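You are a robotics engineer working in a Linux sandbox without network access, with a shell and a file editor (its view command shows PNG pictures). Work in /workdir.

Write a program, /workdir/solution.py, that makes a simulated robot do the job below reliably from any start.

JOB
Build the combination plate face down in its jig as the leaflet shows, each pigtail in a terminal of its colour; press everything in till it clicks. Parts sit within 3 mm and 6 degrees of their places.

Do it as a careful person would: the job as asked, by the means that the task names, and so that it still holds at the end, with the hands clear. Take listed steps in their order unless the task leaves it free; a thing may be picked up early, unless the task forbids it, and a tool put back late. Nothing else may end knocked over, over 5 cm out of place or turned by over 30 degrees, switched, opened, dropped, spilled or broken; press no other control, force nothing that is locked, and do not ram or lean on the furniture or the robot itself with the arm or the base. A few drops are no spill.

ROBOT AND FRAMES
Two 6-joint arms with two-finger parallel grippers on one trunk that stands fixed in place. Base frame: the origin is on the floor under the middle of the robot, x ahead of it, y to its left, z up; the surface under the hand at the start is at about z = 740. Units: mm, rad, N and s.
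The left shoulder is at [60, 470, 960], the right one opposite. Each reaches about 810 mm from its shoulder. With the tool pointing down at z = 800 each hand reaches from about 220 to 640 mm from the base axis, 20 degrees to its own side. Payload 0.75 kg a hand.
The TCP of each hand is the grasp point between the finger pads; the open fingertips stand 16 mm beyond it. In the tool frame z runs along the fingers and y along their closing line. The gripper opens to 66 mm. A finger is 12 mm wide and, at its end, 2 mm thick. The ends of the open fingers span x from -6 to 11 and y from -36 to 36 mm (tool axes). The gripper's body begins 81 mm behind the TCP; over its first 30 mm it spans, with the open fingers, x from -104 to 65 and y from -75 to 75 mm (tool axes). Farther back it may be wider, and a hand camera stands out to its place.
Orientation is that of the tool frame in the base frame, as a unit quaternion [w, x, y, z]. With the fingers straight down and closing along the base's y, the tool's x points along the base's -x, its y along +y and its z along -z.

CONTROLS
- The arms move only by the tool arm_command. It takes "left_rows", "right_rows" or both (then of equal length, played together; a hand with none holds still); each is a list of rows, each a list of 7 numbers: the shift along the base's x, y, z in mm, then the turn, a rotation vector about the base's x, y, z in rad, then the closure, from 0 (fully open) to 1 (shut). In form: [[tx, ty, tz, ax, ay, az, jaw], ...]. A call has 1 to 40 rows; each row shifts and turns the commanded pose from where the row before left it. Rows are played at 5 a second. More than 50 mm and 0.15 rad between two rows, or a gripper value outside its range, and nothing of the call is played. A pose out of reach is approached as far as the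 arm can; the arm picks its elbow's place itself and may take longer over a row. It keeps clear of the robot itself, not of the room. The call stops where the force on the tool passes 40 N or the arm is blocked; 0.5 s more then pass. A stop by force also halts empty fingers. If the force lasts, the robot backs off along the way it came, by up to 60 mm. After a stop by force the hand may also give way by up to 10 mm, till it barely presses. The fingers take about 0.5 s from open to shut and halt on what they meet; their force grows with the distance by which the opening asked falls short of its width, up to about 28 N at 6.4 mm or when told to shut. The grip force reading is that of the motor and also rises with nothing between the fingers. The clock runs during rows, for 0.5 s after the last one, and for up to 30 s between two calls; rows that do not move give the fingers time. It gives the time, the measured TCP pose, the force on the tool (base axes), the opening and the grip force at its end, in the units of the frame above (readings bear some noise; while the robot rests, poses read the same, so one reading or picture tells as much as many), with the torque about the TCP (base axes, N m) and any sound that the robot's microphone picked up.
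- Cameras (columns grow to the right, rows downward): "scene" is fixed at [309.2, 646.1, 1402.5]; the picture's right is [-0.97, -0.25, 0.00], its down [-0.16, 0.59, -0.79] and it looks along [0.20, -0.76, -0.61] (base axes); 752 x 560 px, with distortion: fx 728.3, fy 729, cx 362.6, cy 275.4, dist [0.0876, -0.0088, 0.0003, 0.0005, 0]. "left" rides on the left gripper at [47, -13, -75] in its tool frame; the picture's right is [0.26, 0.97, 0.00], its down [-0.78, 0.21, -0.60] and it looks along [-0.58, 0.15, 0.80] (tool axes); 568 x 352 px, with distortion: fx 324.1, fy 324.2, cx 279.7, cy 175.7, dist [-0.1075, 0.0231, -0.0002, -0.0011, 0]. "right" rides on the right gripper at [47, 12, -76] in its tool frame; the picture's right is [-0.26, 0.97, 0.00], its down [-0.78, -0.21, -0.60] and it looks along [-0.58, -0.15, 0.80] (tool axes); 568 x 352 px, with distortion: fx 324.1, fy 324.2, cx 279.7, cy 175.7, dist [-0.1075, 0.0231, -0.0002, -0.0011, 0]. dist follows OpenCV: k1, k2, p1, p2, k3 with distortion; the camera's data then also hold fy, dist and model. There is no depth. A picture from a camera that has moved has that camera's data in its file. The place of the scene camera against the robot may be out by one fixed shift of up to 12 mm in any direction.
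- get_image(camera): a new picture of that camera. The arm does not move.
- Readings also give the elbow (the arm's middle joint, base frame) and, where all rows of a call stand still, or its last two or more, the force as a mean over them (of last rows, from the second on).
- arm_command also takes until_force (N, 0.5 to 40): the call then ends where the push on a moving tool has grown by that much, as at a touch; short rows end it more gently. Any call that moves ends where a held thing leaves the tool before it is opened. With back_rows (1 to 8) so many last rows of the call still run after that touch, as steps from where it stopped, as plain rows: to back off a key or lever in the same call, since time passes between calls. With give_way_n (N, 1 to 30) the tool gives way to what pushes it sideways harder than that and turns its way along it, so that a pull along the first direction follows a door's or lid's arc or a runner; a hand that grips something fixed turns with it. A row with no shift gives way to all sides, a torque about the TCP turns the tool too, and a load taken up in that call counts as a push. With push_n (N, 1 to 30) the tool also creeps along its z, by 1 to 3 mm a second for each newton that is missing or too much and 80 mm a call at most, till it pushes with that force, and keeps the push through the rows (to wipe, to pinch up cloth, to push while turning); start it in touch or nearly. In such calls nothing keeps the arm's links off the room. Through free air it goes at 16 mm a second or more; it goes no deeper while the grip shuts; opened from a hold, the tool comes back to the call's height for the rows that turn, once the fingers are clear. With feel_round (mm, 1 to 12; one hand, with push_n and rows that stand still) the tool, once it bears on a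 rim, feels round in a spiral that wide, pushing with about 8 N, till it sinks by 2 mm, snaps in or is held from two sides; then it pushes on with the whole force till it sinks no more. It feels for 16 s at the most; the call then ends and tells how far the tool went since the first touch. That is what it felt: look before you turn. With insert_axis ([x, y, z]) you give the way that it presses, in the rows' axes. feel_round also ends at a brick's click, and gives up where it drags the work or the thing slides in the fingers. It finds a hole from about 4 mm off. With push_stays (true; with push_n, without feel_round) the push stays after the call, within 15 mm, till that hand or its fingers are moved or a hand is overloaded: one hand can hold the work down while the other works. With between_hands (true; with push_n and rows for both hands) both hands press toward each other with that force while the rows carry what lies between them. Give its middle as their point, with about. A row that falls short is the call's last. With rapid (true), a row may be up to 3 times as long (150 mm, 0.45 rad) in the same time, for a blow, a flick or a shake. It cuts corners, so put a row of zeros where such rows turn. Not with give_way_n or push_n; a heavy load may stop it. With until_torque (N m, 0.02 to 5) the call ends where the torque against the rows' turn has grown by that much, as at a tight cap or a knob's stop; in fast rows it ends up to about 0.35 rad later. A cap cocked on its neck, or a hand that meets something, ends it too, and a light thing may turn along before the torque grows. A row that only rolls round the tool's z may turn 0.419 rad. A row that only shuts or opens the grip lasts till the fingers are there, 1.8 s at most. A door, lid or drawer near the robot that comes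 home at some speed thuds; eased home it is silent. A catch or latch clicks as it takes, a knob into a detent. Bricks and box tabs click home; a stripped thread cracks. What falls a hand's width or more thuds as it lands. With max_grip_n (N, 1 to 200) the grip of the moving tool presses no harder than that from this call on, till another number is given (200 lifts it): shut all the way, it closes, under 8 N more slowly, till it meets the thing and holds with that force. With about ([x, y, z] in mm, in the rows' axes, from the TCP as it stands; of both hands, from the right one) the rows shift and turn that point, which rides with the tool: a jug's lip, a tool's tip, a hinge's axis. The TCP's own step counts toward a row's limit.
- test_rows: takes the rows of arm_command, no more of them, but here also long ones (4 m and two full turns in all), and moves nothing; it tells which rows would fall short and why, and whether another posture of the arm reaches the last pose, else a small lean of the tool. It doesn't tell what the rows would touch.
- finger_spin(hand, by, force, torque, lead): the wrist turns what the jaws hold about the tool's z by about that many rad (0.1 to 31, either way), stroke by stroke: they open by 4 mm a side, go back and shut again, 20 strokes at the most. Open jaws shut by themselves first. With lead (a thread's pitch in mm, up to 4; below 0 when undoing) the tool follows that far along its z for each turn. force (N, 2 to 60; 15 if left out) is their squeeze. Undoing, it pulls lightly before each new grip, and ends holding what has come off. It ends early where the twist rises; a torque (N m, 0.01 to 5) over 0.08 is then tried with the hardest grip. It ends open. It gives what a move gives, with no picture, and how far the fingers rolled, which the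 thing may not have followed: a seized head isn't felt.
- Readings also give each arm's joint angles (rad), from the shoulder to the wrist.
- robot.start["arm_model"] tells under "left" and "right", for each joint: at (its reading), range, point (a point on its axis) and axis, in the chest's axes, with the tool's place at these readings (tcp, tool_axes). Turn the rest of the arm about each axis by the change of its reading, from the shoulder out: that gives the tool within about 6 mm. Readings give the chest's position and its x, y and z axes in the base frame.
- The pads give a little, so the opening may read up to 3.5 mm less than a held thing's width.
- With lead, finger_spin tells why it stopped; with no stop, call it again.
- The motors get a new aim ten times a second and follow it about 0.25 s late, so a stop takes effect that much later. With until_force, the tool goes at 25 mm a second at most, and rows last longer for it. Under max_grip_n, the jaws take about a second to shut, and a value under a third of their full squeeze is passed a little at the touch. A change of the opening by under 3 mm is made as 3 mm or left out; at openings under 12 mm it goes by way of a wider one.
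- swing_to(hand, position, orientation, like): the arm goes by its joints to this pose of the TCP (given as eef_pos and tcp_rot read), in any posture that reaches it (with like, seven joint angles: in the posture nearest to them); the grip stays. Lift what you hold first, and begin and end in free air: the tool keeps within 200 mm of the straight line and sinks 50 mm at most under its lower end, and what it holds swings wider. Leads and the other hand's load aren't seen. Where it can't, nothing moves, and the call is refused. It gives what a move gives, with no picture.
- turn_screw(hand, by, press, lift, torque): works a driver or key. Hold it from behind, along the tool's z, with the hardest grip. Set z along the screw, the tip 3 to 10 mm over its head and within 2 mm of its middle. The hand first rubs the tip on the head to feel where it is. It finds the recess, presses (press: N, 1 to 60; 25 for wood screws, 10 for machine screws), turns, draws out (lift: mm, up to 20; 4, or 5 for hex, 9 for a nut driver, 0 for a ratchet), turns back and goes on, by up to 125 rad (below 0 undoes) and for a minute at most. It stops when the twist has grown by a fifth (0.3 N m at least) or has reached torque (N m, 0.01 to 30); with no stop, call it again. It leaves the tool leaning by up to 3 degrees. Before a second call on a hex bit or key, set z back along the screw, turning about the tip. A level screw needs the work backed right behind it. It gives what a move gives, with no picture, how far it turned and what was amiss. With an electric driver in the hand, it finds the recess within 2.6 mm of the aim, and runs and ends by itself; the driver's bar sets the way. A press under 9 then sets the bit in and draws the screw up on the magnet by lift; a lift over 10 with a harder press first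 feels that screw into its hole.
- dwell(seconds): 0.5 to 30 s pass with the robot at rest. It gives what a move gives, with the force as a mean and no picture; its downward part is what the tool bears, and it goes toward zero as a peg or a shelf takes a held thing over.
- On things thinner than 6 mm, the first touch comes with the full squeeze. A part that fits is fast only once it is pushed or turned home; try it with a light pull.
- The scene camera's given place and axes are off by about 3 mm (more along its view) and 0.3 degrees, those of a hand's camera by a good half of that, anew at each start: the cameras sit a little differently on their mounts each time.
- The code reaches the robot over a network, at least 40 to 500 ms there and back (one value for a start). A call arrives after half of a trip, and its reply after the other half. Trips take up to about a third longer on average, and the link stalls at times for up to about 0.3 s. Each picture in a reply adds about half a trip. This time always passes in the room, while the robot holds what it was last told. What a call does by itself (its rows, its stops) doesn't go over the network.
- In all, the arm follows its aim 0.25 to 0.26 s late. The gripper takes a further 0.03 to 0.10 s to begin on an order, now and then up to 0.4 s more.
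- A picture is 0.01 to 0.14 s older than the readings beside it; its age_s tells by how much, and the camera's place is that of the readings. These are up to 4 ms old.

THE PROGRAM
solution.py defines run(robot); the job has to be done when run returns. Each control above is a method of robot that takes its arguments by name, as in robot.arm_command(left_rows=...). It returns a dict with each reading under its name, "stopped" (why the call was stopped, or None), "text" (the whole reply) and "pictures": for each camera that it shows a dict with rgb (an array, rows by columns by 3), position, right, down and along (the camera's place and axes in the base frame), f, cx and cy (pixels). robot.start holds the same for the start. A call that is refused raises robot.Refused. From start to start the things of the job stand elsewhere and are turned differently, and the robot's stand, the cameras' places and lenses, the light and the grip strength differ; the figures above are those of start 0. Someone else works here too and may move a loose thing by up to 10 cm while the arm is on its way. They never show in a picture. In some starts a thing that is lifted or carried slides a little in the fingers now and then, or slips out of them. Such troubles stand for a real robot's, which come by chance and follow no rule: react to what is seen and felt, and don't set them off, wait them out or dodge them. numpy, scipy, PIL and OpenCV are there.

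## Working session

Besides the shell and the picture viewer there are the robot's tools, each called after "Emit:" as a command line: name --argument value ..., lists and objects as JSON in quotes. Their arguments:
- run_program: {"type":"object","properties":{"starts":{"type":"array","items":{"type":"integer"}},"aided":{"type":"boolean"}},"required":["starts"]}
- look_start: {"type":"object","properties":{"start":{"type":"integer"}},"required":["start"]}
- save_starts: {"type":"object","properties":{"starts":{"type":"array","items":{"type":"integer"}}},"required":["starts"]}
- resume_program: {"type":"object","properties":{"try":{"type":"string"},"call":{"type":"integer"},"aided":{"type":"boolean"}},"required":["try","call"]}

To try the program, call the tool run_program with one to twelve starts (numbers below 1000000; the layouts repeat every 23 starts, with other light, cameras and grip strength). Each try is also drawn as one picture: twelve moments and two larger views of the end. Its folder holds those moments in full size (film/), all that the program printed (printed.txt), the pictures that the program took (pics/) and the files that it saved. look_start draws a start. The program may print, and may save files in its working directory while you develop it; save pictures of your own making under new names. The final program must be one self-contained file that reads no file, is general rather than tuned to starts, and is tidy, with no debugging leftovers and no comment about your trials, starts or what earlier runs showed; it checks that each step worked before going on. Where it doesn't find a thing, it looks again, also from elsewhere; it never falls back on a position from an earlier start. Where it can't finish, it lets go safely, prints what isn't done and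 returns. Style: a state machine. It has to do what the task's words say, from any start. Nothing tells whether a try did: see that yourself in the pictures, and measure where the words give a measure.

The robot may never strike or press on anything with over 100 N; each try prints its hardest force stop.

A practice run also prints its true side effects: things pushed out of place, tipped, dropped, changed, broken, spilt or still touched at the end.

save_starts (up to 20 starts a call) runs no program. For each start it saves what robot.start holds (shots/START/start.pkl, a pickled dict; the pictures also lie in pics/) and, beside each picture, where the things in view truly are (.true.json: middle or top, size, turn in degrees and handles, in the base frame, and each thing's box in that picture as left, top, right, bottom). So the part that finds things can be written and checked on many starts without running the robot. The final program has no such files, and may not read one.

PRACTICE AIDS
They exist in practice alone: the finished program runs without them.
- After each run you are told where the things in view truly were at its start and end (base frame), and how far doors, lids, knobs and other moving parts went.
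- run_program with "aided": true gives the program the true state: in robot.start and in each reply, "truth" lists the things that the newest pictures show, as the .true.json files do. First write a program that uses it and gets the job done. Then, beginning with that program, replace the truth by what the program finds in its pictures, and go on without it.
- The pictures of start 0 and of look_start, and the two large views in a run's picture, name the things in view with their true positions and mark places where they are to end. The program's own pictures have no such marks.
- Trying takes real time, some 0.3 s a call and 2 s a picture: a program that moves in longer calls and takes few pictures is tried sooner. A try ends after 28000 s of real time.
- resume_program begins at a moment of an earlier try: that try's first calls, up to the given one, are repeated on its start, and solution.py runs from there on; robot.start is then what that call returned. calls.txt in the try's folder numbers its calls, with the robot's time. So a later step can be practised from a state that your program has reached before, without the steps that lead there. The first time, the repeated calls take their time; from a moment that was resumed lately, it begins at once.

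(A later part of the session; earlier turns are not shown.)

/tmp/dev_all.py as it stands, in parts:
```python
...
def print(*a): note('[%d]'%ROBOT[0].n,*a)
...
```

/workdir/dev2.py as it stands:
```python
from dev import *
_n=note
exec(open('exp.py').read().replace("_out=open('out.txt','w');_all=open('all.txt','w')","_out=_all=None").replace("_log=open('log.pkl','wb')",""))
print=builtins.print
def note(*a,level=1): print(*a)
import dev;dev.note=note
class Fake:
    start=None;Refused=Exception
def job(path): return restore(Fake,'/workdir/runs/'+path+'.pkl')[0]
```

```bash
cd /workdir && cat src/57_wire.py src/70_hands.py
```

```text
# ---------------------------------------------------------------------------
# Finding a pigtail by its colours: it is too thin to be found by its edges alone.
# ---------------------------------------------------------------------------

COPPER_TONE, LYING_COPPER_TONE = (-0.5, 0.57, -0.4), (0.05, 0.45, -0.2)
LYING_TONES = {'blue': (0.2, -0.9, 0.45), 'green': (-0.2, -0.65, -0.15), 'red': (-0.8, 1.3, 0.3),
               'black': (-1.4, 0.1, 0.05), 'brown': (-0.9, 0.65, -0.35),
               'yellow': (0.4, 0.25, -1.2), 'white': (0.45, 0.15, 0.05)}
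TONE_WEIGHTS = np.array([0.5, 1, 1], np.float32)
KNOWN_TONES = weakref.WeakKeyDictionary()
STATIONS = np.arange(1.0, WIRE_LENGTH, 2)
PAST_ENDS = np.r_[-STATIONS[:6], WIRE_LENGTH + STATIONS[:6]]


def is_bare(stations):
    return np.abs(np.abs(stations - WIRE_LENGTH / 2) - (WIRE_LENGTH - BARE_END) / 2) < BARE_END / 2


def wire_tones(view):
    if view not in KNOWN_TONES:
        KNOWN_TONES[view] = ((view.tones(0.4) - table_tone(view)) * TONE_WEIGHTS).astype(np.float32)
    return KNOWN_TONES[view]


def wire_likeness(view, tones, colour, feet, axes, stations=STATIONS):
    """For each station of each pigtail: how much of a stripe of its colour shows there, and how much could show.

    From afar the stripe is blurred, and its tone is mixed with that of the ground beside it.
    """
    into, bare, upright = inverse(view.T), is_bare(stations)[:, None], np.abs(axes[:, 2, None, None])
    pure = (upright * np.where(bare, COPPER_TONE, WIRE_TONES[colour])
            + (1 - upright) * np.where(bare, LYING_COPPER_TONE, LYING_TONES[colour])) * TONE_WEIGHTS
    feet, axes = apply(into, feet), axes @ into[:3, :3].T
    centres = feet[:, None] + stations[:, None] * axes[:, None]
    depth = np.maximum(centres[..., 2], 20)
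    across = unit(np.cross(axes, feet))[:, None] * np.where(bare, 2.6, 3.3) * np.maximum(depth / 270, 1)[..., None]
    uv = view.pixels(np.stack([centres, centres - across, centres + across, centres + axes[:, None]]))
    middle, left, right = sample(tones, uv[:3])
    stripe = np.minimum(np.square(middle - left).sum(-1), np.square(middle - right).sum(-1))
    shown, wanted = middle - (left + right) / 2, pure - (left + right) / 2
    share = np.clip((shown * wanted).sum(-1) / (np.square(wanted).sum(-1) + 1e-6), np.clip(160 / depth, 0.4, 1), 1)
    match = np.exp(-np.square(shown / share[..., None] - wanted).sum(-1) / 0.25)
    seen = view.is_free(uv[0]) * (depth > 20) * np.linalg.norm(uv[3] - uv[0], axis=-1) / 1.5
    return seen * match * stripe / (stripe + 0.02 * share), seen


def fit_wire(views, colour, guess, prior, others=()):
    """The pose near guess at which a pigtail of this colour shows best, by a random search that narrows."""
    pictures = [(view, wire_tones(view)) for view in views]
    random, covariance = np.random.default_rng(0), np.linalg.inv(prior)
    twists = np.zeros((50, 6))
    for width, children in ((1.5, 120), (0.8, 40), (0.4, 20), (0.2, 20), (0.1, 20), (0.05, 10)):
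        parents = np.repeat(twists, children, 0)
        steps = width * random.multivariate_normal(np.zeros(6), covariance, len(parents))
        twists = np.vstack([twists, parents + steps])
        feet, axes = guess[:3, 3] + twists[:, :3], Rotation.from_rotvec(twists[:, 3:]).apply(guess[:3, 2].copy())
        likeness, seen = sum(np.sum(wire_likeness(*picture, colour, feet, axes), -1) for picture in pictures)
        strain = ((twists @ prior) * twists).sum(1)
        best = np.argsort(np.sqrt(strain) + 0.05 * strain + 0.15 * seen - likeness)[:50]
        twists = twists[best]
    T = nudged(guess, twists[:10].mean(0))
    along = np.r_[T[:3, 2], 0, 0, 0] / 0.2
    fit = fit_shape(views, WIRE.shape, T, spread(0.7, 1.0) + np.outer(along, along), others, (2, 1.5, 1.5))
    return Fit(fit.T, fit.information, likeness[best[0]] / max(seen[best[0]], 1), seen[best[0]])


def wire_pose(foot, axis):
    """The pose of a pigtail that isn't upright, with its y axis level."""
    level = unit(np.cross(UP, axis))
    return pose(foot, np.c_[np.cross(level, axis), level, axis])


def wire_merit(views, colour, feet, axes):
    """How well pigtails show as a whole. Unlike other stripes, they have bare ends and don't go on past them."""
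    merit = runs_on = 0
    for view in views:
        tones = wire_tones(view)
        likeness, seen = wire_likeness(view, tones, colour, feet, axes)
        merit += ((likeness - 0.25 * seen) * (1 + is_bare(STATIONS))).sum(1)
        runs_on += wire_likeness(view, tones, colour, feet, axes, PAST_ENDS)[0].reshape(len(feet), 2, -1).sum(2)
    return merit - 4 * runs_on.max(1)


def wire_guesses(view, colour, count=4, draws=8000):
    """Poses of a fallen pigtail that would explain the stripes of its colour in one view."""
    tones, random = wire_tones(view), np.random.default_rng(0)
    around = np.stack([ndimage.median_filter(tones[..., k], 11) for k in range(3)], -1)
    shown, wanted = tones - around, LYING_TONES[colour] * TONE_WEIGHTS - around
    alike = np.maximum((shown * unit(wanted)).sum(-1), 0) ** 2 / (np.square(shown).sum(-1) + 0.02)
    chance = (view.free * alike).ravel() ** 6 + 1e-12
    rows, columns = np.unravel_index(random.choice(chance.size, draws, p=chance / chance.sum()), alike.shape)
    points = view.on_level(np.c_[columns, rows], TABLE_Z + random.uniform(2, 30, (draws, 1)))
    axes = unit(random.normal(size=(draws, 3)) * [1, 1, 0.2])
    feet = points - axes * random.uniform(BARE_END, WIRE_LENGTH - BARE_END, (draws, 1))
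    merit, guesses = np.where(np.abs(points[:, 0] - 470) < 280, wire_merit([view], colour, feet, axes), -np.inf), []
    for _ in range(count):
        best = np.argmax(merit)
        guesses += [wire_pose(feet[best], axes[best])] if merit[best] > 0.5 else []
        merit[np.linalg.norm(points - points[best], axis=1) < 40] = -np.inf
    return guesses


def spot_wires(views, colour, others):
    """Where a fallen pigtail of a colour may lie, as pairs of a merit and a pose."""
    found = []
    for T in itertools.chain(*(wire_guesses(view, colour) for view in views)):
        near = clearest(views, apply(T, WIRE.centre), 4)
        for width in (10, 7, 4):
            T = fit_wire(near, colour, T, spread(width, 1.5 * width), others).T
            merit = wire_merit(near, colour, T[None, :3, 3], T[None, :3, 2])[0]
            if merit < 0:
                break
        lower_end = apply(T, np.outer([0, WIRE_LENGTH], UP))[:, 2].min() - TABLE_Z
        note('    wire', apply(T, WIRE.centre).round(), '%.0f merit %.1f' % (lower_end, merit), level=2)
        if -5 < lower_end < 60:
            found.append((merit - max(lower_end - 22, 0) / 2, T))
    return found


# ---------------------------------------------------------------------------
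# Handling the parts.
# ---------------------------------------------------------------------------

# How far above its seat each kind of part first meets the seat's rim.
LEAD = {PLATE: 10.0, FRAME: 10.0, MODULE: 16.0, WIRE: 13.0}
PRESS_HEIGHT = {FRAME: 10.0, MODULE: 20.0, WIRE: 48.0}
RIM_FORCE = {FRAME: 20.0, MODULE: 20.0, WIRE: 5.0}
MOST_FORCE = 33.0
SIDE_STEPS = (0.0, 0.5, -0.5, 1.0, -1.0)

# Heights of a module above its seat: where it has entered its slot, and where it no longer comes out freely.
PAST_RIM, WEDGED = 11.5, 8.0


def grip_spread(tool, T, slide=4.0, turn=9.0):
    """Information matrix of a held part's pose: the pads leave it free only in their own plane."""
    R = tool[:3, :3].T
    arm = np.cross(np.eye(3), tool[:3, 3] - T[:3, 3]).T
    widths = np.array([slide, 0.6, slide, 1.5 * DEG, turn * DEG, 1.5 * DEG])
    A = np.block([[R, R @ arm], [np.zeros((3, 3)), R]]) / widths[:, None]
    return A.T @ A


def between_pads(held):
    """A pigtail's pose in the tool, brought into the plane of the pads."""
    axis = held[:3, 2]
    return pose(held[:3, 3] * [1, 0, 1], rot(np.cross(axis, unit(axis * [1, 0, 1]))) @ held[:3, :3])


class Hands(Bench):
    """The bench, with the skills of the hands on it."""

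    def plan(self, part, goals, fitting):
        """The next carry toward one of the goals. A part that is hard to get at is first fetched nearer."""
        kind, terrain = part.kind, self.terrain(part)
        sources = either_end(part.T) if kind is WIRE else [(part.T, 0.0)]
        move = plan_move(self.arms, kind.grips, sources, goals, self.stops(part, kind.rests[:3]), terrain, fitting)
        if move:
            return move
        stops, moves = self.stops(part, sorted(kind.rests, key=lambda T: -T[2, :3] @ part.T[2, :3])[:1]), []
        for pivot, holds, most in skew_grips(kind):
            sources = [(nudged(part.T @ pose(pivot), np.r_[np.zeros(5), a * DEG]) @ inverse(pose(pivot)), abs(a) / 10)
                       for a in range(-most, most + 1, 5)]
            moves.append(plan_move(self.arms, holds, sources, stops, [], terrain, False))
        move = min(filter(None, moves), key=lambda move: move.cost, default=None)
        if not move:
            raise Trouble(f'no hand can take the {part.name} where it has to go')
        move.final = False
        return move

    def take(self, part, move):
        """Close the fingers on a part, after a last look at it from over it."""
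        arm, grip, kind = move.arm, move.grip, part.kind
        on_part = inverse(part.T) @ move.source @ grip.T
        goal = part.T @ on_part
        self.travel(arm, shifted(goal, max(LIFT, 12 - self.terrain().opening_gap(goal, grip.width, 1)) * UP))
        if arm.opening < FULL_OPENING - 3:
            arm.open_to(FULL_OPENING)
        view = arm.look()
        prior = spread(1.5, 1.5, 0.7, 0.1 if kind is WIRE else 2)
        fit = self.fit(part, [view], [part.T], prior, 3)
        keep('hover ' + part.name, view, P=fit.T)
        note('  hover %.2f n%d' % (fit.support, fit.count), twist(fit.T, part.T))
        if fit.count > 25 and fit.support < (0.15 if kind is WIRE else 0.3):
            raise Trouble(f'the {part.name} is no longer there')
        if fit.count > 25 and fit.support > (0.35 if kind is WIRE else 0.5):
            part.T = fit.T
            goal = part.T @ on_part
        self.heard.clear()
        arm.open_to(grip.opening)
        shallow = kind is WIRE and grip.shallow
        goal = shifted(goal, -3.5 * shallow * UP)
        top = np.clip(apply(part.T, kind.points)[:, 2].max() - apply(goal, TIP)[2], 3, 14)
        for _ in range(3):
            arm.approach(shifted(goal, (top + 4 + 4 * shallow) * UP), TIP, 0.8)
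            left = arm.lower(goal, TIP)
            if kind is WIRE and not shallow:
                arm.settle(goal, TIP, 1.2, 3)
                left = -arm.miss(goal, TIP)[2]
            note('  take left %.1f' % left, twist(arm.tool(), goal))
            if left > -1.6 and np.linalg.norm(arm.miss(goal, TIP)[:2]) < 2.5:
                break
        if left > 1.5 or shallow:
            arm.relax()
        arm.open_to(0)
        note('    width', arm.opening, 'of', grip.width)
        if not grip.holds(arm.opening):
            arm.open_to(grip.opening)
            raise Trouble(f'the fingers missed the {part.name}')
        arm.load, arm.grip = (part, inverse(grip.T)), grip
        part.tried.clear()

    def fetch(self, part, goals, fitting=True):
        """Pick a part up so that it can go to one of the goals, by way of the table if need be; return that move."""
        name = part.name
        for _ in range(5):
            move = self.plan(part, goals, fitting)
            self.take(part, move)
            part.seat = None
            move.arm.rise(LIFT, 4)
            self.check_hold(move.arm)
            if move.final:
                return move
            self.set_down(move.arm, move.target)
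            self.locate(part)
            if fitting and part.name != name:
                raise Trouble(f'the {name} was lost sight of')
        raise Trouble(f'no good grip on the {part.name} was reached')

    def set_down(self, arm, place):
        part, held = arm.load
        if part.kind is WIRE and tilt_of(place) < 15 * DEG:
            self.lay(arm, place)
            return
        goal = place @ inverse(held)
        self.travel(arm, shifted(goal, LIFT * UP))
        self.check_hold(arm)
        arm.approach(shifted(goal, 8 * UP), held[:3, 3], 3)
        arm.lower(goal, held[:3, 3])
        note('  set down left %.1f' % -arm.miss(goal, held[:3, 3])[2])
        self.let_go(arm)

    def handiest(self, arm, places):
        """The best of these places, pairs of a pose and a cost, for the held part as it now lies in the hand."""
        part, held = arm.load
        grip = Grip(inverse(held), arm.grip.centre, arm.grip.width, arm.grip.opening, False, 0)
        costs = grip_costs([arm], [grip], [T for T, _ in places], self.terrain(part)).ravel() + [c for _, c in places]
        if not np.isfinite(costs).any():
            raise Trouble(f'the {part.name} lies so in the hand that it cannot be placed')
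        return places[np.argmin(costs)][0]

    def put_away(self, arm):
        """Set the held part down at the handiest free place."""
        part = arm.load[0]
        part.seat = None
        self.set_down(arm, self.handiest(arm, self.stops(part, part.kind.rests[:3])))

    def put_down_here(self, arm):
        """Lower the held part onto whatever is under it, and let go."""
        part, held = arm.load
        gap = self.terrain(part, *part.riders).hand_gap(arm.tool(), arm.grip.opening, 0, apply(held, part.kind.points))
        if gap > 3:
            arm.go(shifted(arm.tool(), -gap * UP), 4)
        self.let_go(arm)

    def let_go(self, arm):
        part, held = arm.load
        part.T = arm.tool() @ held
        arm.relax()
        arm.open_to(arm.grip.opening)
        arm.load = None
        arm.rise(max(LIFT, apply(part.T, part.kind.points)[:, 2].max() - apply(arm.tool(), TIP)[2] + 12))

    def host(self, part):
        """The shape and pose of the thing that a held part is about to go into."""
        lowest = PLATE if part.riders else part.kind
        shapes = {PLATE: [JIG], WIRE: [BLOCK, *NAMED_MODULES.values()]}.get(lowest, [PLATE.shape])
        return min((thing for thing in self.things(part) if thing[0] in shapes),
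                   key=lambda thing: np.linalg.norm(thing[1][:2, 3] - part.seat[:2, 3]))

    def anchor(self, view, part):
        """Take up what is left of an arm's error, by where its camera sees the host of a held part."""
        shape, T = self.host(part)
        others = [thing for thing in nearby(self.things(), T[:3, 3]) if thing[1] is not T]
        fit = search_shape([view], shape, [T], spread(1.2, 0.03, 0.5), 2.5, others)[0]
        note('    anchor %s %.2f n%d' % (view.arm.side, fit.support, fit.count), twist(fit.T, T), level=2)
        if fit.support > 0.45 and fit.count > 40:
            shift = T[:3, 3] - fit.T[:3, 3]
            view.T, view.arm.base = shifted(view.T, shift), shifted(view.arm.base, shift)

    def measure(self, arm, beside, roomy):
        """Find how the part lies in the hand, from the other hand's view and a new one of its own."""
        self.check_hold(arm)
        part, views = arm.load[0], [beside, arm.look()]
        beside.cover(finger(arm.opening) + HAND_BODY, arm.tool())
        for view in views:
            self.anchor(view, part)
        tool = arm.tool()
        fit = self.fit_held_wire(arm, views, roomy) if part.kind is WIRE else self.fit_held(arm, views)
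        for view in views: keep('held ' + part.name, view, P=fit.T)
        note('  held %.2f n%d' % (fit.support, fit.count), twist(fit.T, tool @ arm.load[1]), 'dist %d' % np.linalg.norm(beside.T[:3, 3] - part.centre), 'face %.2f' % abs(unit((part.centre - beside.T[:3, 3]) * [1, 1, 0]) @ tool[:3, 1]))
        part.T, arm.load = fit.T, (part, inverse(tool) @ fit.T)
        return arm.load[1]

    def fit_held(self, arm, views):
        """The fit of a held part: as it was taken, unless the views show clearly that it has slid or swung."""
        (part, held), tool = arm.load, arm.tool()
        guesses = [tool @ pose(TIP, rot_y(a * DEG)) @ pose(-TIP) @ held for a in (0, -5, 5, -12, 12, -22, 22)]
        moved = self.fit(part, views, guesses, grip_spread(tool, guesses[0]), 7)
        same = fit_shape(views, part.shape, guesses[0], spread(1, 1), self.around(part), (3, 2.5, 2, 1.5, 1.5))
        fit = moved if moved.support > same.support + 0.04 else same
        if fit.support < 0.35:
            raise Trouble(f'the {part.name} was not seen well in the hand')
        return fit

    def fit_held_wire(self, arm, views, roomy):
        """The fit of a held pigtail. A great change is believed only if it shows before a second background too."""
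        (part, held), tool = arm.load, arm.tool()
        guess = tool @ between_pads(held)
        same = self.fit(part, views, [guess], grip_spread(tool, guess, 1.5, 2.5), 7)
        if not roomy:
            return same
        moved = self.fit(part, views, [guess], grip_spread(tool, guess, 9, 22), 7)

        def advantage(views):
            poses = arm.tool() @ inverse(tool) @ np.array([moved.T, same.T])
            note('    advantage', wire_merit(views, part.colour, poses[:, :3, 3], poses[:, :3, 2]), twist(moved.T, guess), level=2)
            return np.subtract(*wire_merit(views, part.colour, poses[:, :3, 3], poses[:, :3, 2]))

        if advantage(views) < 4:
            return same
        arm.go(shifted(tool, 15 * (UP + unit(np.cross(part.centre - views[0].T[:3, 3], UP)))), hold=2)
        again = self.other(arm).look()
        again.cover(finger(arm.opening) + HAND_BODY, arm.tool())
        return moved if advantage([again]) > 2 else same

    def aim(self, arm, seat):
        """The tool pose that puts the held part in its seat, a little askew if the arm is at its limits."""
        part, held = arm.load
        if part.kind is WIRE:
            seat = seat @ pose(rotation=rot_z(heading((inverse(seat) @ arm.tool() @ held)[:3, 0])))
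        askew = difference(arm.tool() @ held, seat)[3:]
        for degrees in range(9):
            goal = nudged(seat, np.r_[0, 0, 0, askew * min(degrees * DEG / np.linalg.norm(askew), 1)]) @ inverse(held)
            if arm.reaches(goal, 1):
                return goal
        raise Trouble(f'the {part.name} has turned too far in the hand')

    def present(self, arm, seat):
        """Bring the held part over a seat, clear of its neighbours, and the other hand's camera beside it."""
        part, held = arm.load
        watcher, lead, goal = self.other(arm), LEAD[part.kind], seat @ inverse(held)
        height = lead + (62 if part.kind is WIRE else 20)
        self.travel(arm, shifted(goal, height * UP))
        self.check_hold(arm)
        part.seat = seat
        stations = [(arm.q, apply(part.T, [0, 0, 5])),
                    (arm.joints(arm.within_reach(goal)), seat[:3, 3] + (lead + 5) * UP)]
        posts = self.posts(part) if part.kind is WIRE else []

        def dislike(sights):
            return 3 * crowding(sights, seat[:3, 3], posts) + 2.5 * (unit(np.cross(sights, UP)) @ goal[:3, 1]) ** 2

        def fits(tool):
            return all(sees_past(arm, q, watcher, tool, target) for q, target in stations)

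        middle = seat[:3, 3] + (lead + height + 10) / 2 * UP
        beside = self.view_of(middle, 170, arms=[watcher], slope=35 * DEG, dislike=dislike, fits=fits)
        self.measure(arm, beside, roomy=True)

    def enter(self, arm, seat, short):
        """Lower the presented part into its seat, to so far short of home; return the height that is left."""
        part, held = arm.load
        above = (LEAD[part.kind] + 4) * UP
        for _ in range(3):
            arm.approach(shifted(self.aim(arm, seat), above), held[:3, 3])
            held = self.measure(arm, self.other(arm).look(), roomy=False)
            goal = self.aim(arm, seat)
            miss = arm.miss(shifted(goal, above), held[:3, 3])
            if np.linalg.norm(miss[3:]) < 1.8 * DEG and np.linalg.norm(miss[:2]) < 3 and miss[2] < 3:
                break
        arm.settle(shifted(goal, above), held[:3, 3])
        note('  enter', twist(arm.tool() @ held, goal @ held))
        left = arm.lower(shifted(goal, short * UP), held[:3, 3]) + short
        note('  entered left %.1f' % left, twist(arm.tool() @ held, goal @ held), arm.wrench[2])
        return left

    def back_out(self, arm, seat):
        """Lift the held part straight out of its seat."""
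        part, held = arm.load
        arm.relax()
        arm.rise(max(LEAD[part.kind] + 6 - (arm.tool() @ held)[2, 3] + seat[2, 3], 4), 4)
        self.check_hold(arm)

    def lay(self, arm, seat):
        """Lay the held part loosely in a seat."""
        self.present(arm, seat)
        for tries_left in (2, 1, 0):
            if self.enter(arm, seat, 1.5) < 4.5 or not tries_left:
                break
            self.back_out(arm, seat)
        self.let_go(arm)

    def insert(self, arm, seat, forces, enough=-4.0):
        """Press the held module past the rim of its slot, trying a little to either side; return its height."""
        self.present(arm, seat)
        for side_step in SIDE_STEPS:
            aim = seat @ pose(side_step * Y_AXIS)
            self.enter(arm, aim, 9.5)
            height = self.press(arm, aim, forces, enough)
            if self.snapped() or height < PAST_RIM:
                return height
            self.back_out(arm, aim)
        raise Trouble(f'the {arm.load[0].name} does not go into its slot')

    def snapped(self):
        return any('snap' in sound or 'click' in sound for sound in self.heard)

    def press(self, arm, seat, forces, enough=-4.0):
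        """Press the held part ever harder, till it clicks, stands on a rim or is low enough; return its height."""
        part, held = arm.load
        point = apply(held, [0, 0, PRESS_HEIGHT[part.kind]])
        heights = [(arm.tool() @ held)[2, 3] - seat[2, 3]] * 2
        for force in forces:
            on_rim = force > RIM_FORCE[part.kind] and heights[-1] > max(LEAD[part.kind] - 5, heights[0] - 2)
            astray = part.kind is WIRE and np.linalg.norm((apply(arm.tool(), point) - seat[:3, 3])[:2]) > 5
            if self.snapped() or on_rim or astray or heights[-1] < enough or arm.wrench[2] > MOST_FORCE:
                break
            free = arm.press(force, point, seat[:3, 3], max(heights[-2] - heights[-1], 0))
            heights.append((arm.tool() @ held)[2, 3] - seat[2, 3])
            note('    press', force, twist(arm.tool() @ held, seat @ pose(rotation=rot_z(heading((inverse(seat) @ arm.tool() @ held)[:3, 0]) * (part.kind is WIRE)))), arm.wrench[2], self.heard, level=2)
            if not free:
                break
        note('  pressed', force, 'Fz %.0f' % arm.wrench[2], np.round(heights[1:], 1), self.heard)
        arm.relax()
        if heights[-1] < -1:
            arm.load = (part, inverse(arm.tool()) @ shifted(arm.tool() @ held, -heights[-1] * UP))
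        return heights[-1]
```

```bash
cd /workdir && ls runs | tail -12 && R=$(ls -d runs/068_start138*) && ls $R && tail -40 $R/printed.txt && cat crops.py off.py off2.py && cat r3.py
```

```text
066_start123
067_start123
068_start132
068_start133
068_start134
068_start135
068_start136
068_start137
068_start138
068_start139
068_start140
068_start141
calls.txt
film
film.png
pics
printed.txt
solution.py
Step: look round
Step: lay plate
Step: lay frame
Step: try frame
Trouble: the socket slipped out of the fingers
Step: try frame
Step: click frame
Step: fit module
Step: fit module
Trouble: the module is no longer there
Step: fit module
Step: fit module
Step: fit module
Step: read pigtails
Step: fit pigtail
Trouble: the blue pigtail lies so in the hand that it cannot be placed
Step: fit pigtail
Step: fit pigtail
Step: fit pigtail
Trouble: the red pigtail slipped out of the fingers
Step: fit pigtail
Step: fit pigtail
Trouble: the black pigtail slipped out of the fingers
Step: fit pigtail
Trouble: the black pigtail slipped out of the fingers
Step: fit pigtail
Trouble: the black pigtail slipped out of the fingers
Step: fit pigtail
Trouble: the black pigtail was not seen well
Step: fit pigtail
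Trouble: the black pigtail was not seen well
Step: fit pigtail
Trouble: the black pigtail was not seen well
Not done: black pigtail, brown pigtail, yellow pigtail, white pigtail, the last check
"""crops.py RUN x y z FROM TO [size_mm] [max]: crops round a point from a tidy run's pictures."""
import sys,glob,json,os,numpy as np,cv2
run=sys.argv[1];P=np.array(sys.argv[2:5],float);a,b=map(int,sys.argv[5:7]);mm=float(sys.argv[7]) if len(sys.argv)>7 else 110;mx=int(sys.argv[8]) if len(sys.argv)>8 else 12
tiles=[]
for f in sorted(glob.glob(f'runs/{run}/pics/*.png'),key=lambda f:int(os.path.basename(f).split('_')[0])):
    n=int(os.path.basename(f).split('_')[0])
    if not a<=n<=b: continue
    c=json.load(open(f[:-4]+'.json'));d=P-c['position'];z=d@c['along']
    u,v=c['cx']+c['f']*d@c['right']/z,c['cy']+c['f']*d@c['down']/z
    if z<20 or z>280 or not(20<u<548 and 0<v<340): continue
    s=int(mm*c['f']/z);t=cv2.resize(cv2.getRectSubPix(cv2.imread(f),(s,s),(float(u),float(v))),(200,200),interpolation=cv2.INTER_CUBIC)
    cv2.putText(t,os.path.basename(f)[:-4],(3,14),0,0.5,(0,255,255),1);tiles.append(t)
print(len(tiles));tiles=tiles[:mx];tiles+=[np.zeros((200,200,3),np.uint8)]*(-len(tiles)%6)
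cv2.imwrite('v/crops.png',np.vstack([np.hstack(tiles[i:i+6]) for i in range(0,len(tiles),6)]))
"""Offline views from the pictures of a tidy run."""
from dev2 import *
import dev,os,glob,json,pickle
def picture(f):
    p=json.load(open(f[:-4]+'.json'));p['rgb']=cv2.imread(f)[...,::-1].copy();return p
class Off:
    def __init__(s,run,start=None):
        s.run='/workdir/runs/'+run;n=start or run.split('start')[1]
        class R: start=pickle.load(open(f'/workdir/shots/{n}/start.pkl','rb'));Refused=Exception
        s.R=R;s.J=J=Job(R)
        s.files={int(os.path.basename(f).split('_')[0]):f for f in glob.glob(s.run+'/pics/*.png') if '000_' != os.path.basename(f)[:4]}
        s.ns=sorted(s.files)
        keepn=dev.note;dev.note=lambda *a,**k:None
        guess=spot_jig([View(p) for p in R.start['pictures'].values()])[0]
        c=Calibration(J.arms,guess);vs=[]
        for n in s.ns[:19]:
            v=s.view(n);c.add(v,jig_in(v,c.jig))
        J.jig=c.jig;J.block=spot_block([s.view(n) for n in s.ns[:19]]);dev.note=keepn
    def view(s,n):
        f=s.files[n];arm=s.J.arms['left' in os.path.basename(f)]
        v=View(picture(f));v.n=n
        q=arm.chain.joints(v.T@inverse(arm.given_mount))[0]
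        v.arm,v.q=arm,q;v.T=arm.tool(q)@arm.mount;v.cover(finger(66),arm.tool(q),7);return v
from off import *
dev.note=lambda *a,**k:None
def surveyed(run,fitted=()):
    """Offline state with ground map; plate, frame and the named modules are put in the jig."""
    f='/workdir/cache_%s.pkl'%run;o=Off(run);J=o.J
    if not os.path.exists(f):
        vs=[o.view(n) for n in o.ns[:24]]
        for name,kind,count in (('frame',FRAME,1),('plate',PLATE,1),('module',MODULE,3)):
            for T in best_first(spot_parts(vs,kind,J.things()))[:count]:
                J.parts.append(Part(name,kind,T))
                for v in vs: v.cover(kind.shape.bulk,T)
        J.parts+=[Part('pigtail',WIRE,T) for T in hole_poses(J.block)]
        for v,(s,T) in itertools.product(vs,J.things()): v.cover(s.bulk,T)
        pickle.dump(dict(arms=[{k:getattr(a,k) for k in ('offsets','mount','footing','base')} for a in J.arms],ground=ground_map(vs),jig=J.jig,block=J.block),open(f,'wb'))
    J.ground=pickle.load(open(f,'rb'))['ground']
    J.parts=[Part('plate',PLATE,J.jig),Part('frame',FRAME,shifted(J.jig,PLATE_FLOOR*UP))]
    J.parts+=[Part(n,MODULE,J.slot(n)) for n in fitted]
    for p in J.parts: J.tick_off(p,p.T)
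    J.parts+=[Part('pigtail',WIRE,T) for T in hole_poses(J.block)]
    return o,J
def span(o,a,b): return [o.view(n) for n in o.ns if a<=n<=b]
def run(robot):
    import resource
    try:
        d=pickle.load(open('/workdir/state123.pkl','rb'));R=type('R',(),dict(start=pickle.load(open('/workdir/shots/123/start.pkl','rb')),Refused=robot.Refused));J=Job(R);J.robot=Counted(robot);now=robot.dwell(seconds=0.5)
        for a,s in zip(J.arms,d['arms']):
            vars(a).update(s);a.robot=J.robot;a.read(now);a.command=a.q-a.lag(a.q);a.swing(a.q)
        J.ground,J.jig,J.block=d['ground'],d['jig'],d['block']
        J.parts=[Part('plate',PLATE,J.jig),Part('frame',FRAME,shifted(J.jig,PLATE_FLOOR*UP))]
        J.parts+=[Part(n,MODULE,J.slot(n)) for n in ('socket','switch')]
        for p in J.parts: J.tick_off(p,p.T)
        J.parts+=[Part('bell push',MODULE,pose([385,-85,740]))]+[Part('pigtail',WIRE,T) for T in hole_poses(J.block)]
        J.run('fit_module')
    except Exception: note(traceback.format_exc())
    note('peak MB',resource.getrusage(resource.RUSAGE_SELF).ru_maxrss//1024)
```

```bash
cd /workdir && R=runs/068_start138 && ls $R/pics/*.png | sed 's/.*\///; s/.png//' | sort -n | awk -F_ '$1>1150 && $1<1480' | tr '\n' ' '; echo; head -c 600 $R/calls.txt; echo; wc -l $R/calls.txt; python3 crops.py 068_start138 484 2 810 1200 1450 170 18
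```

```text
1157_right 1160_right 1163_right 1167_right 1170_right 1173_right 1176_right 1179_right 1182_right 1185_right 1188_right 1191_right 1194_right 1197_right 1200_right 1223_right 1226_right 1229_right 1232_right 1235_right 1252_left 1253_right 1262_left 1263_right 1286_right 1289_right 1292_right 1295_right 1298_right 1301_right 1304_right 1307_right 1310_right 1313_right 1316_right 1321_left 1324_left 1327_left 1330_left 1333_left 1336_left 1340_left 1345_right 1348_right 1351_right 1356_left 1359_left 1364_right 1367_right 1370_right 1373_right 1376_right 1382_left 1385_left 1388_left 1391_left 1394_left 1397_left 1400_left 1403_left 1406_left 1409_left 1414_right 1417_right 1420_right 1425_left 1428_left 1431_left 1435_left 1438_left 1441_left 1444_left 1447_left 1450_left 1453_left 1456_left 1461_right 1464_right 1467_right 1470_right 1473_right 1476_right 1479_right 
1 7.3 s arm_command
2 8.2 s swing_to
3 11.6 s arm_command
4 12.4 s swing_to
5 12.5 s get_image
6 20.4 s arm_command
7 21.3 s swing_to
8 21.4 s get_image
9 29.6 s arm_command
10 30.5 s swing_to
11 30.6 s get_image
12 35.2 s arm_command
13 36.0 s swing_to
14 36.1 s get_image
15 41.8 s arm_command
16 42.6 s swing_to
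17 42.7 s get_image
18 46.1 s arm_command
19 47.0 s swing_to
20 47.1 s get_image
21 51.8 s arm_command
22 52.6 s swing_to
23 52.7 s get_image
24 58.5 s arm_command
25 59.4 s swing_to
26 64.6 s arm_command
27 65.4 s swing_to
28 65.5 s get_image
29 71.1 s arm_command
30 72.0 s swing_to

2284 runs/068_start138/calls.txt
26
```

View /workdir/v/crops.png

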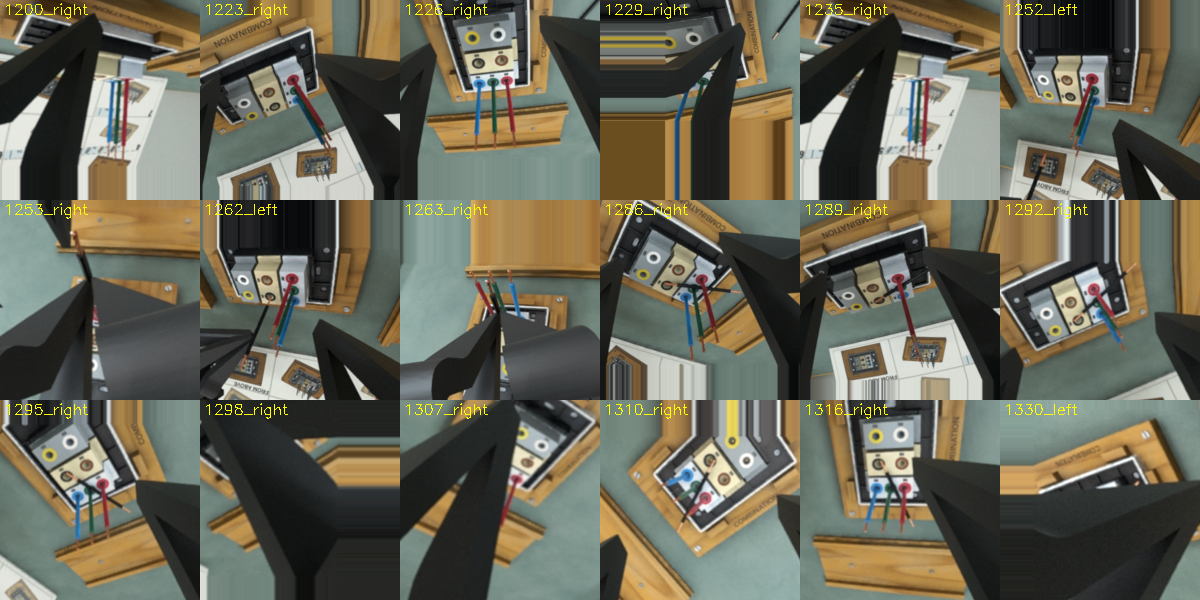

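```bash
cd /workdir && R=runs/068_start138 && python3 -c "
import cv2,numpy as np
ims=[cv2.imread('$R/pics/%s.png'%n) for n in ('1252_left','1253_right','1262_left','1263_right')]
cv2.imwrite('v/a.png',np.vstack([np.hstack(ims[:2]),np.hstack(ims[2:])]))
"; cat $R/pics/1263_right.json | head -c 700; echo; python3 - <<'E'
import glob,os
R='/workdir/runs/068_start138'
calls=[l.split() for l in open(R+'/calls.txt')]
g=[c for c in calls if c[-1]=='get_image']
ns=sorted(int(os.path.basename(f).split('_')[0]) for f in glob.glob(R+'/pics/*.png') if not os.path.basename(f).startswith('000_'))
print(len(g),len(ns))
m=dict(zip(ns,g))
a,b=int(m[1235][0]),int(m[1286][0])
print(' | '.join(' '.join(c) for c in calls[a-1:b]))
E
```

```text
{"position": [520.9, -69.7, 921.0], "right": [0.9672, 0.1882, -0.1707], "down": [0.1311, -0.9453, -0.299], "along": [-0.2176, 0.2667, -0.9389], "f": 324.1, "cx": 279.7, "cy": 175.7, "fy": 324.2, "dist": [-0.1075, 0.0231, -0.0002, -0.0011, 0], "model": "radial", "age_s": 0.026}
532 532
1171 1929.1 s get_image | 1172 1930.9 s arm_command | 1173 1932.1 s arm_command | 1174 1933.6 s arm_command | 1175 1934.6 s arm_command | 1176 1935.7 s arm_command | 1177 1936.8 s arm_command | 1178 1938.1 s arm_command | 1179 1939.2 s arm_command | 1180 1940.5 s arm_command | 1181 1941.5 s arm_command | 1182 1942.9 s arm_command | 1183 1945.0 s arm_command | 1184 1952.6 s arm_command | 1185 1953.5 s swing_to | 1186 1958.2 s arm_command | 1187 1959.1 s swing_to | 1188 1959.2 s get_image | 1189 1959.4 s get_image | 1190 1962.8 s arm_command | 1191 1964.4 s arm_command | 1192 1965.4 s arm_command | 1193 1966.4 s arm_command | 1194 1967.4 s arm_command | 1195 1968.4 s arm_command | 1196 1969.4 s arm_command | 1197 1970.4 s arm_command | 1198 1970.5 s get_image | 1199 1970.6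 s get_image | 1200 1972.1 s arm_command | 1201 1973.1 s arm_command | 1202 1974.1 s arm_command | 1203 1975.4 s arm_command | 1204 1976.7 s arm_command | 1205 1977.8 s arm_command | 1206 1979.1 s arm_command | 1207 1980.3 s arm_command | 1208 1981.5 s arm_command | 1209 1982.7 s arm_command | 1210 1983.9 s arm_command | 1211 1985.3 s arm_command | 1212 1986.7 s arm_command | 1213 1988.5 s arm_command | 1214 1990.1 s arm_command | 1215 1991.7 s arm_command | 1216 1996.4 s arm_command | 1217 1997.2 s swing_to | 1218 2003.3 s arm_command | 1219 2004.2 s swing_to | 1220 2005.8 s arm_command | 1221 2005.9 s get_image
```

View /workdir/v/a.png

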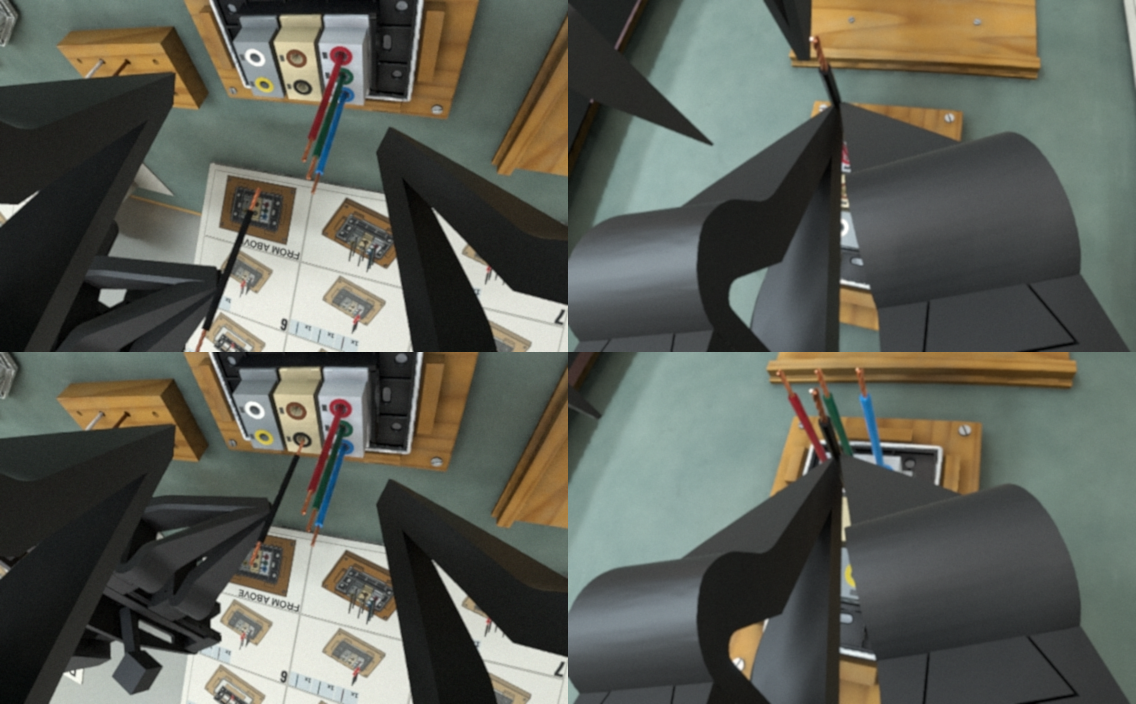

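```bash
cd /workdir && cat src/50_plan.py | head -120; R=runs/068_start138; python3 -c "
import cv2,numpy as np
ims=[cv2.imread('$R/pics/%s.png'%n) for n in ('1229_right','1232_right','1235_right','1200_right')]
cv2.imwrite('v/a.png',np.vstack([np.hstack(ims[:2]),np.hstack(ims[2:])]))
"
```

```text
# ---------------------------------------------------------------------------
# What stands on the table, and ways round it.
# ---------------------------------------------------------------------------

TRAVEL_GAP = 35.0
LIFT = 25.0
REGRIP_COST = 4.0


class Terrain:
    """A map of how high things stand, in cells of one millimetre."""

    WIDENING = (1, 4, 10)

    def __init__(self, ground, things):
        self.height = ground.copy()
        for shape, T in things:
            self._add(shape, T)
        railed = np.maximum(self.height, np.where(ground > TABLE_Z, np.float32(TRAY_RAIL), 0))
        self.widened = [cv2.dilate(railed if grade else self.height, disc(radius))
                        for grade, radius in enumerate(self.WIDENING)]

    def _add(self, shape, T):
        for solid in shape.bulk:
            corners = apply(T, solid)
            low = np.clip(np.floor(corners[:, :2].min(0) - MAP_ORIGIN), 0, MAP_SIZE).astype(int)
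            high = np.clip(np.ceil(corners[:, :2].max(0) - MAP_ORIGIN) + 1, 0, MAP_SIZE).astype(int)
            cells = np.moveaxis(np.mgrid[low[0]:high[0], low[1]:high[1]], 0, -1) + MAP_ORIGIN
            planes = ConvexHull(corners).equations
            slope = np.where(np.abs(planes[:, 2]) < 1e-6, 1e-6, planes[:, 2])
            level = -(cells @ planes[:, :2].T + planes[:, 3]) / slope
            top, bottom = level[..., slope > 0].min(-1), level[..., slope < 0].max(-1)
            patch = self.height[low[0]:high[0], low[1]:high[1]]
            np.maximum(patch, np.where(top >= bottom, top, 0), out=patch)

    def gap(self, points, grade):
        """How far above the map the points lie; a higher grade keeps a wider margin."""
        cells = np.clip(np.rint(points[..., :2] - MAP_ORIGIN), 0, np.subtract(MAP_SIZE, 1)).astype(np.int32)
        return points[..., 2] - self.widened[min(grade, 2)][cells[..., 0], cells[..., 1]]

    def hand_gap(self, tools, opening, grade=0, load=None):
        """The least gap under a hand, and what it carries, for each of a stack of tool poses."""
        tips, rest = hand_points(opening)
        turns, places = np.swapaxes(tools[..., :3, :3], -1, -2), tools[..., None, :3, 3]
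        tips = tips if load is None else np.vstack([tips, load])
        return np.minimum(self.gap(tips @ turns + places, grade).min(-1),
                          self.gap(rest @ turns + places, grade + 1).min(-1) - 3)

    def opening_gap(self, tool, opening, grade):
        """The least gap under a hand while it opens all the way."""
        return min(self.hand_gap(tool, width, grade) for width in np.linspace(opening, FULL_OPENING, 4))


def route(arm, goal, terrain, opening, load=None):
    """Joint angles that lead from where the arm is to the goal, well above what stands between."""
    first, last = arm.q, arm.joints(goal)
    count = 2 + int(np.abs((last - first) / [0.04, 0.05, 0.08, 0.1, 0.1, 0.12]).max())
    tools = np.array([arm.tool(q) for q in np.linspace(first, last, count)])
    lifts = np.maximum(TRAVEL_GAP - terrain.hand_gap(tools, opening, 2, load), 0)
    lifts = ndimage.uniform_filter1d(ndimage.maximum_filter1d(lifts, 5, mode='nearest'), 3, mode='nearest')
    raised = [shifted(T, lift * UP) for T, lift in zip(tools, lifts)]
    ways = between(tools[0], raised[0], 15) + raised[1:] + between(raised[-1], goal, 20)
    return [arm.joints(arm.within_reach(T)) for T in ways]


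def posture_cost(arm, tools):
    """How awkward each of a stack of tool poses is; infinite where the arm can't take it and lift from it."""
    q, distance = arm.chain.joints(inverse(arm.base) @ tools)
    lifted = tools.copy()
    lifted[..., 2, 3] += LIFT
    lean = np.arccos(np.clip(-tools[..., 2, 2], -1, 1))
    cost = (2 * lean ** 2 + (np.maximum(distance - 570, 0) / 35) ** 2 + 0.2 * q[..., 3] ** 2
            + 0.6 * (q[..., 5] / JOINT_MAX[5]) ** 4 + 3 * np.maximum(0.6 - q[..., 4], 0)
            + 5 * np.maximum(q[..., SHOULDER] - 1.08, 0))
    return np.where(arm.reaches(tools) & arm.reaches(lifted) & (lean < 60 * DEG), cost, np.inf)


def grip_costs(arms, holds, places, terrain):
    """Cost of each grip on a part at each of these places, as [place, arm, grip]."""
    tools = np.array(places)[:, None] @ np.array([grip.T for grip in holds])
    costs = np.stack([posture_cost(arm, tools) for arm in arms], 1)
    sizes = np.array([(grip.width, grip.opening) for grip in holds])
    for size in np.unique(sizes, axis=0):
        where = np.nonzero(np.isfinite(costs).any(1) & (sizes == size).all(1))
        for first in range(0, len(where[0]), 500):
            place, grip = (index[first:first + 500] for index in where)
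            for (grade, opening), penalty in zip(itertools.product((0, 1), size), (np.inf, np.inf, 1.6, 0.8)):
                tight = terrain.hand_gap(tools[place, grip], opening, grade) < 0
                costs[place[tight], :, grip[tight]] += penalty
                place, grip = place[~tight], grip[~tight]
    return costs


class Move:
    """One carry: which arm takes the part by which grip, from what pose to what pose."""

    def __init__(self, arm, grip, source, target, final, cost):
        self.arm, self.grip, self.source, self.target, self.final, self.cost = arm, grip, source, target, final, cost


def plan_move(arms, holds, sources, goals, stops, terrain, fitting):
    """The first carry on the cheapest way from one of the sources to one of the goals, or None.

    All places are pairs of a pose and an extra cost. At a stop the part may be set down for a new grip.
    """
    def costs(places):
        extra = np.array([cost for _, cost in places])
        return grip_costs(arms, holds, [T for T, _ in places], terrain) + extra[:, None, None]

    if not goals:
        return None
    own = np.array([grip.cost for grip in holds])
    at_source = costs(sources) + own
    onward = costs(goals) + np.where([grip.fits or not fitting for grip in holds], 0, np.inf)
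    if stops and (at_source.min(0) + onward.min(0)).min() > REGRIP_COST + at_source.min():
        at_stop, ahead = costs(stops), onward.min(0)
        for _ in range(3):
            rest = (at_stop + own + ahead).min((1, 2), keepdims=True) + REGRIP_COST
```

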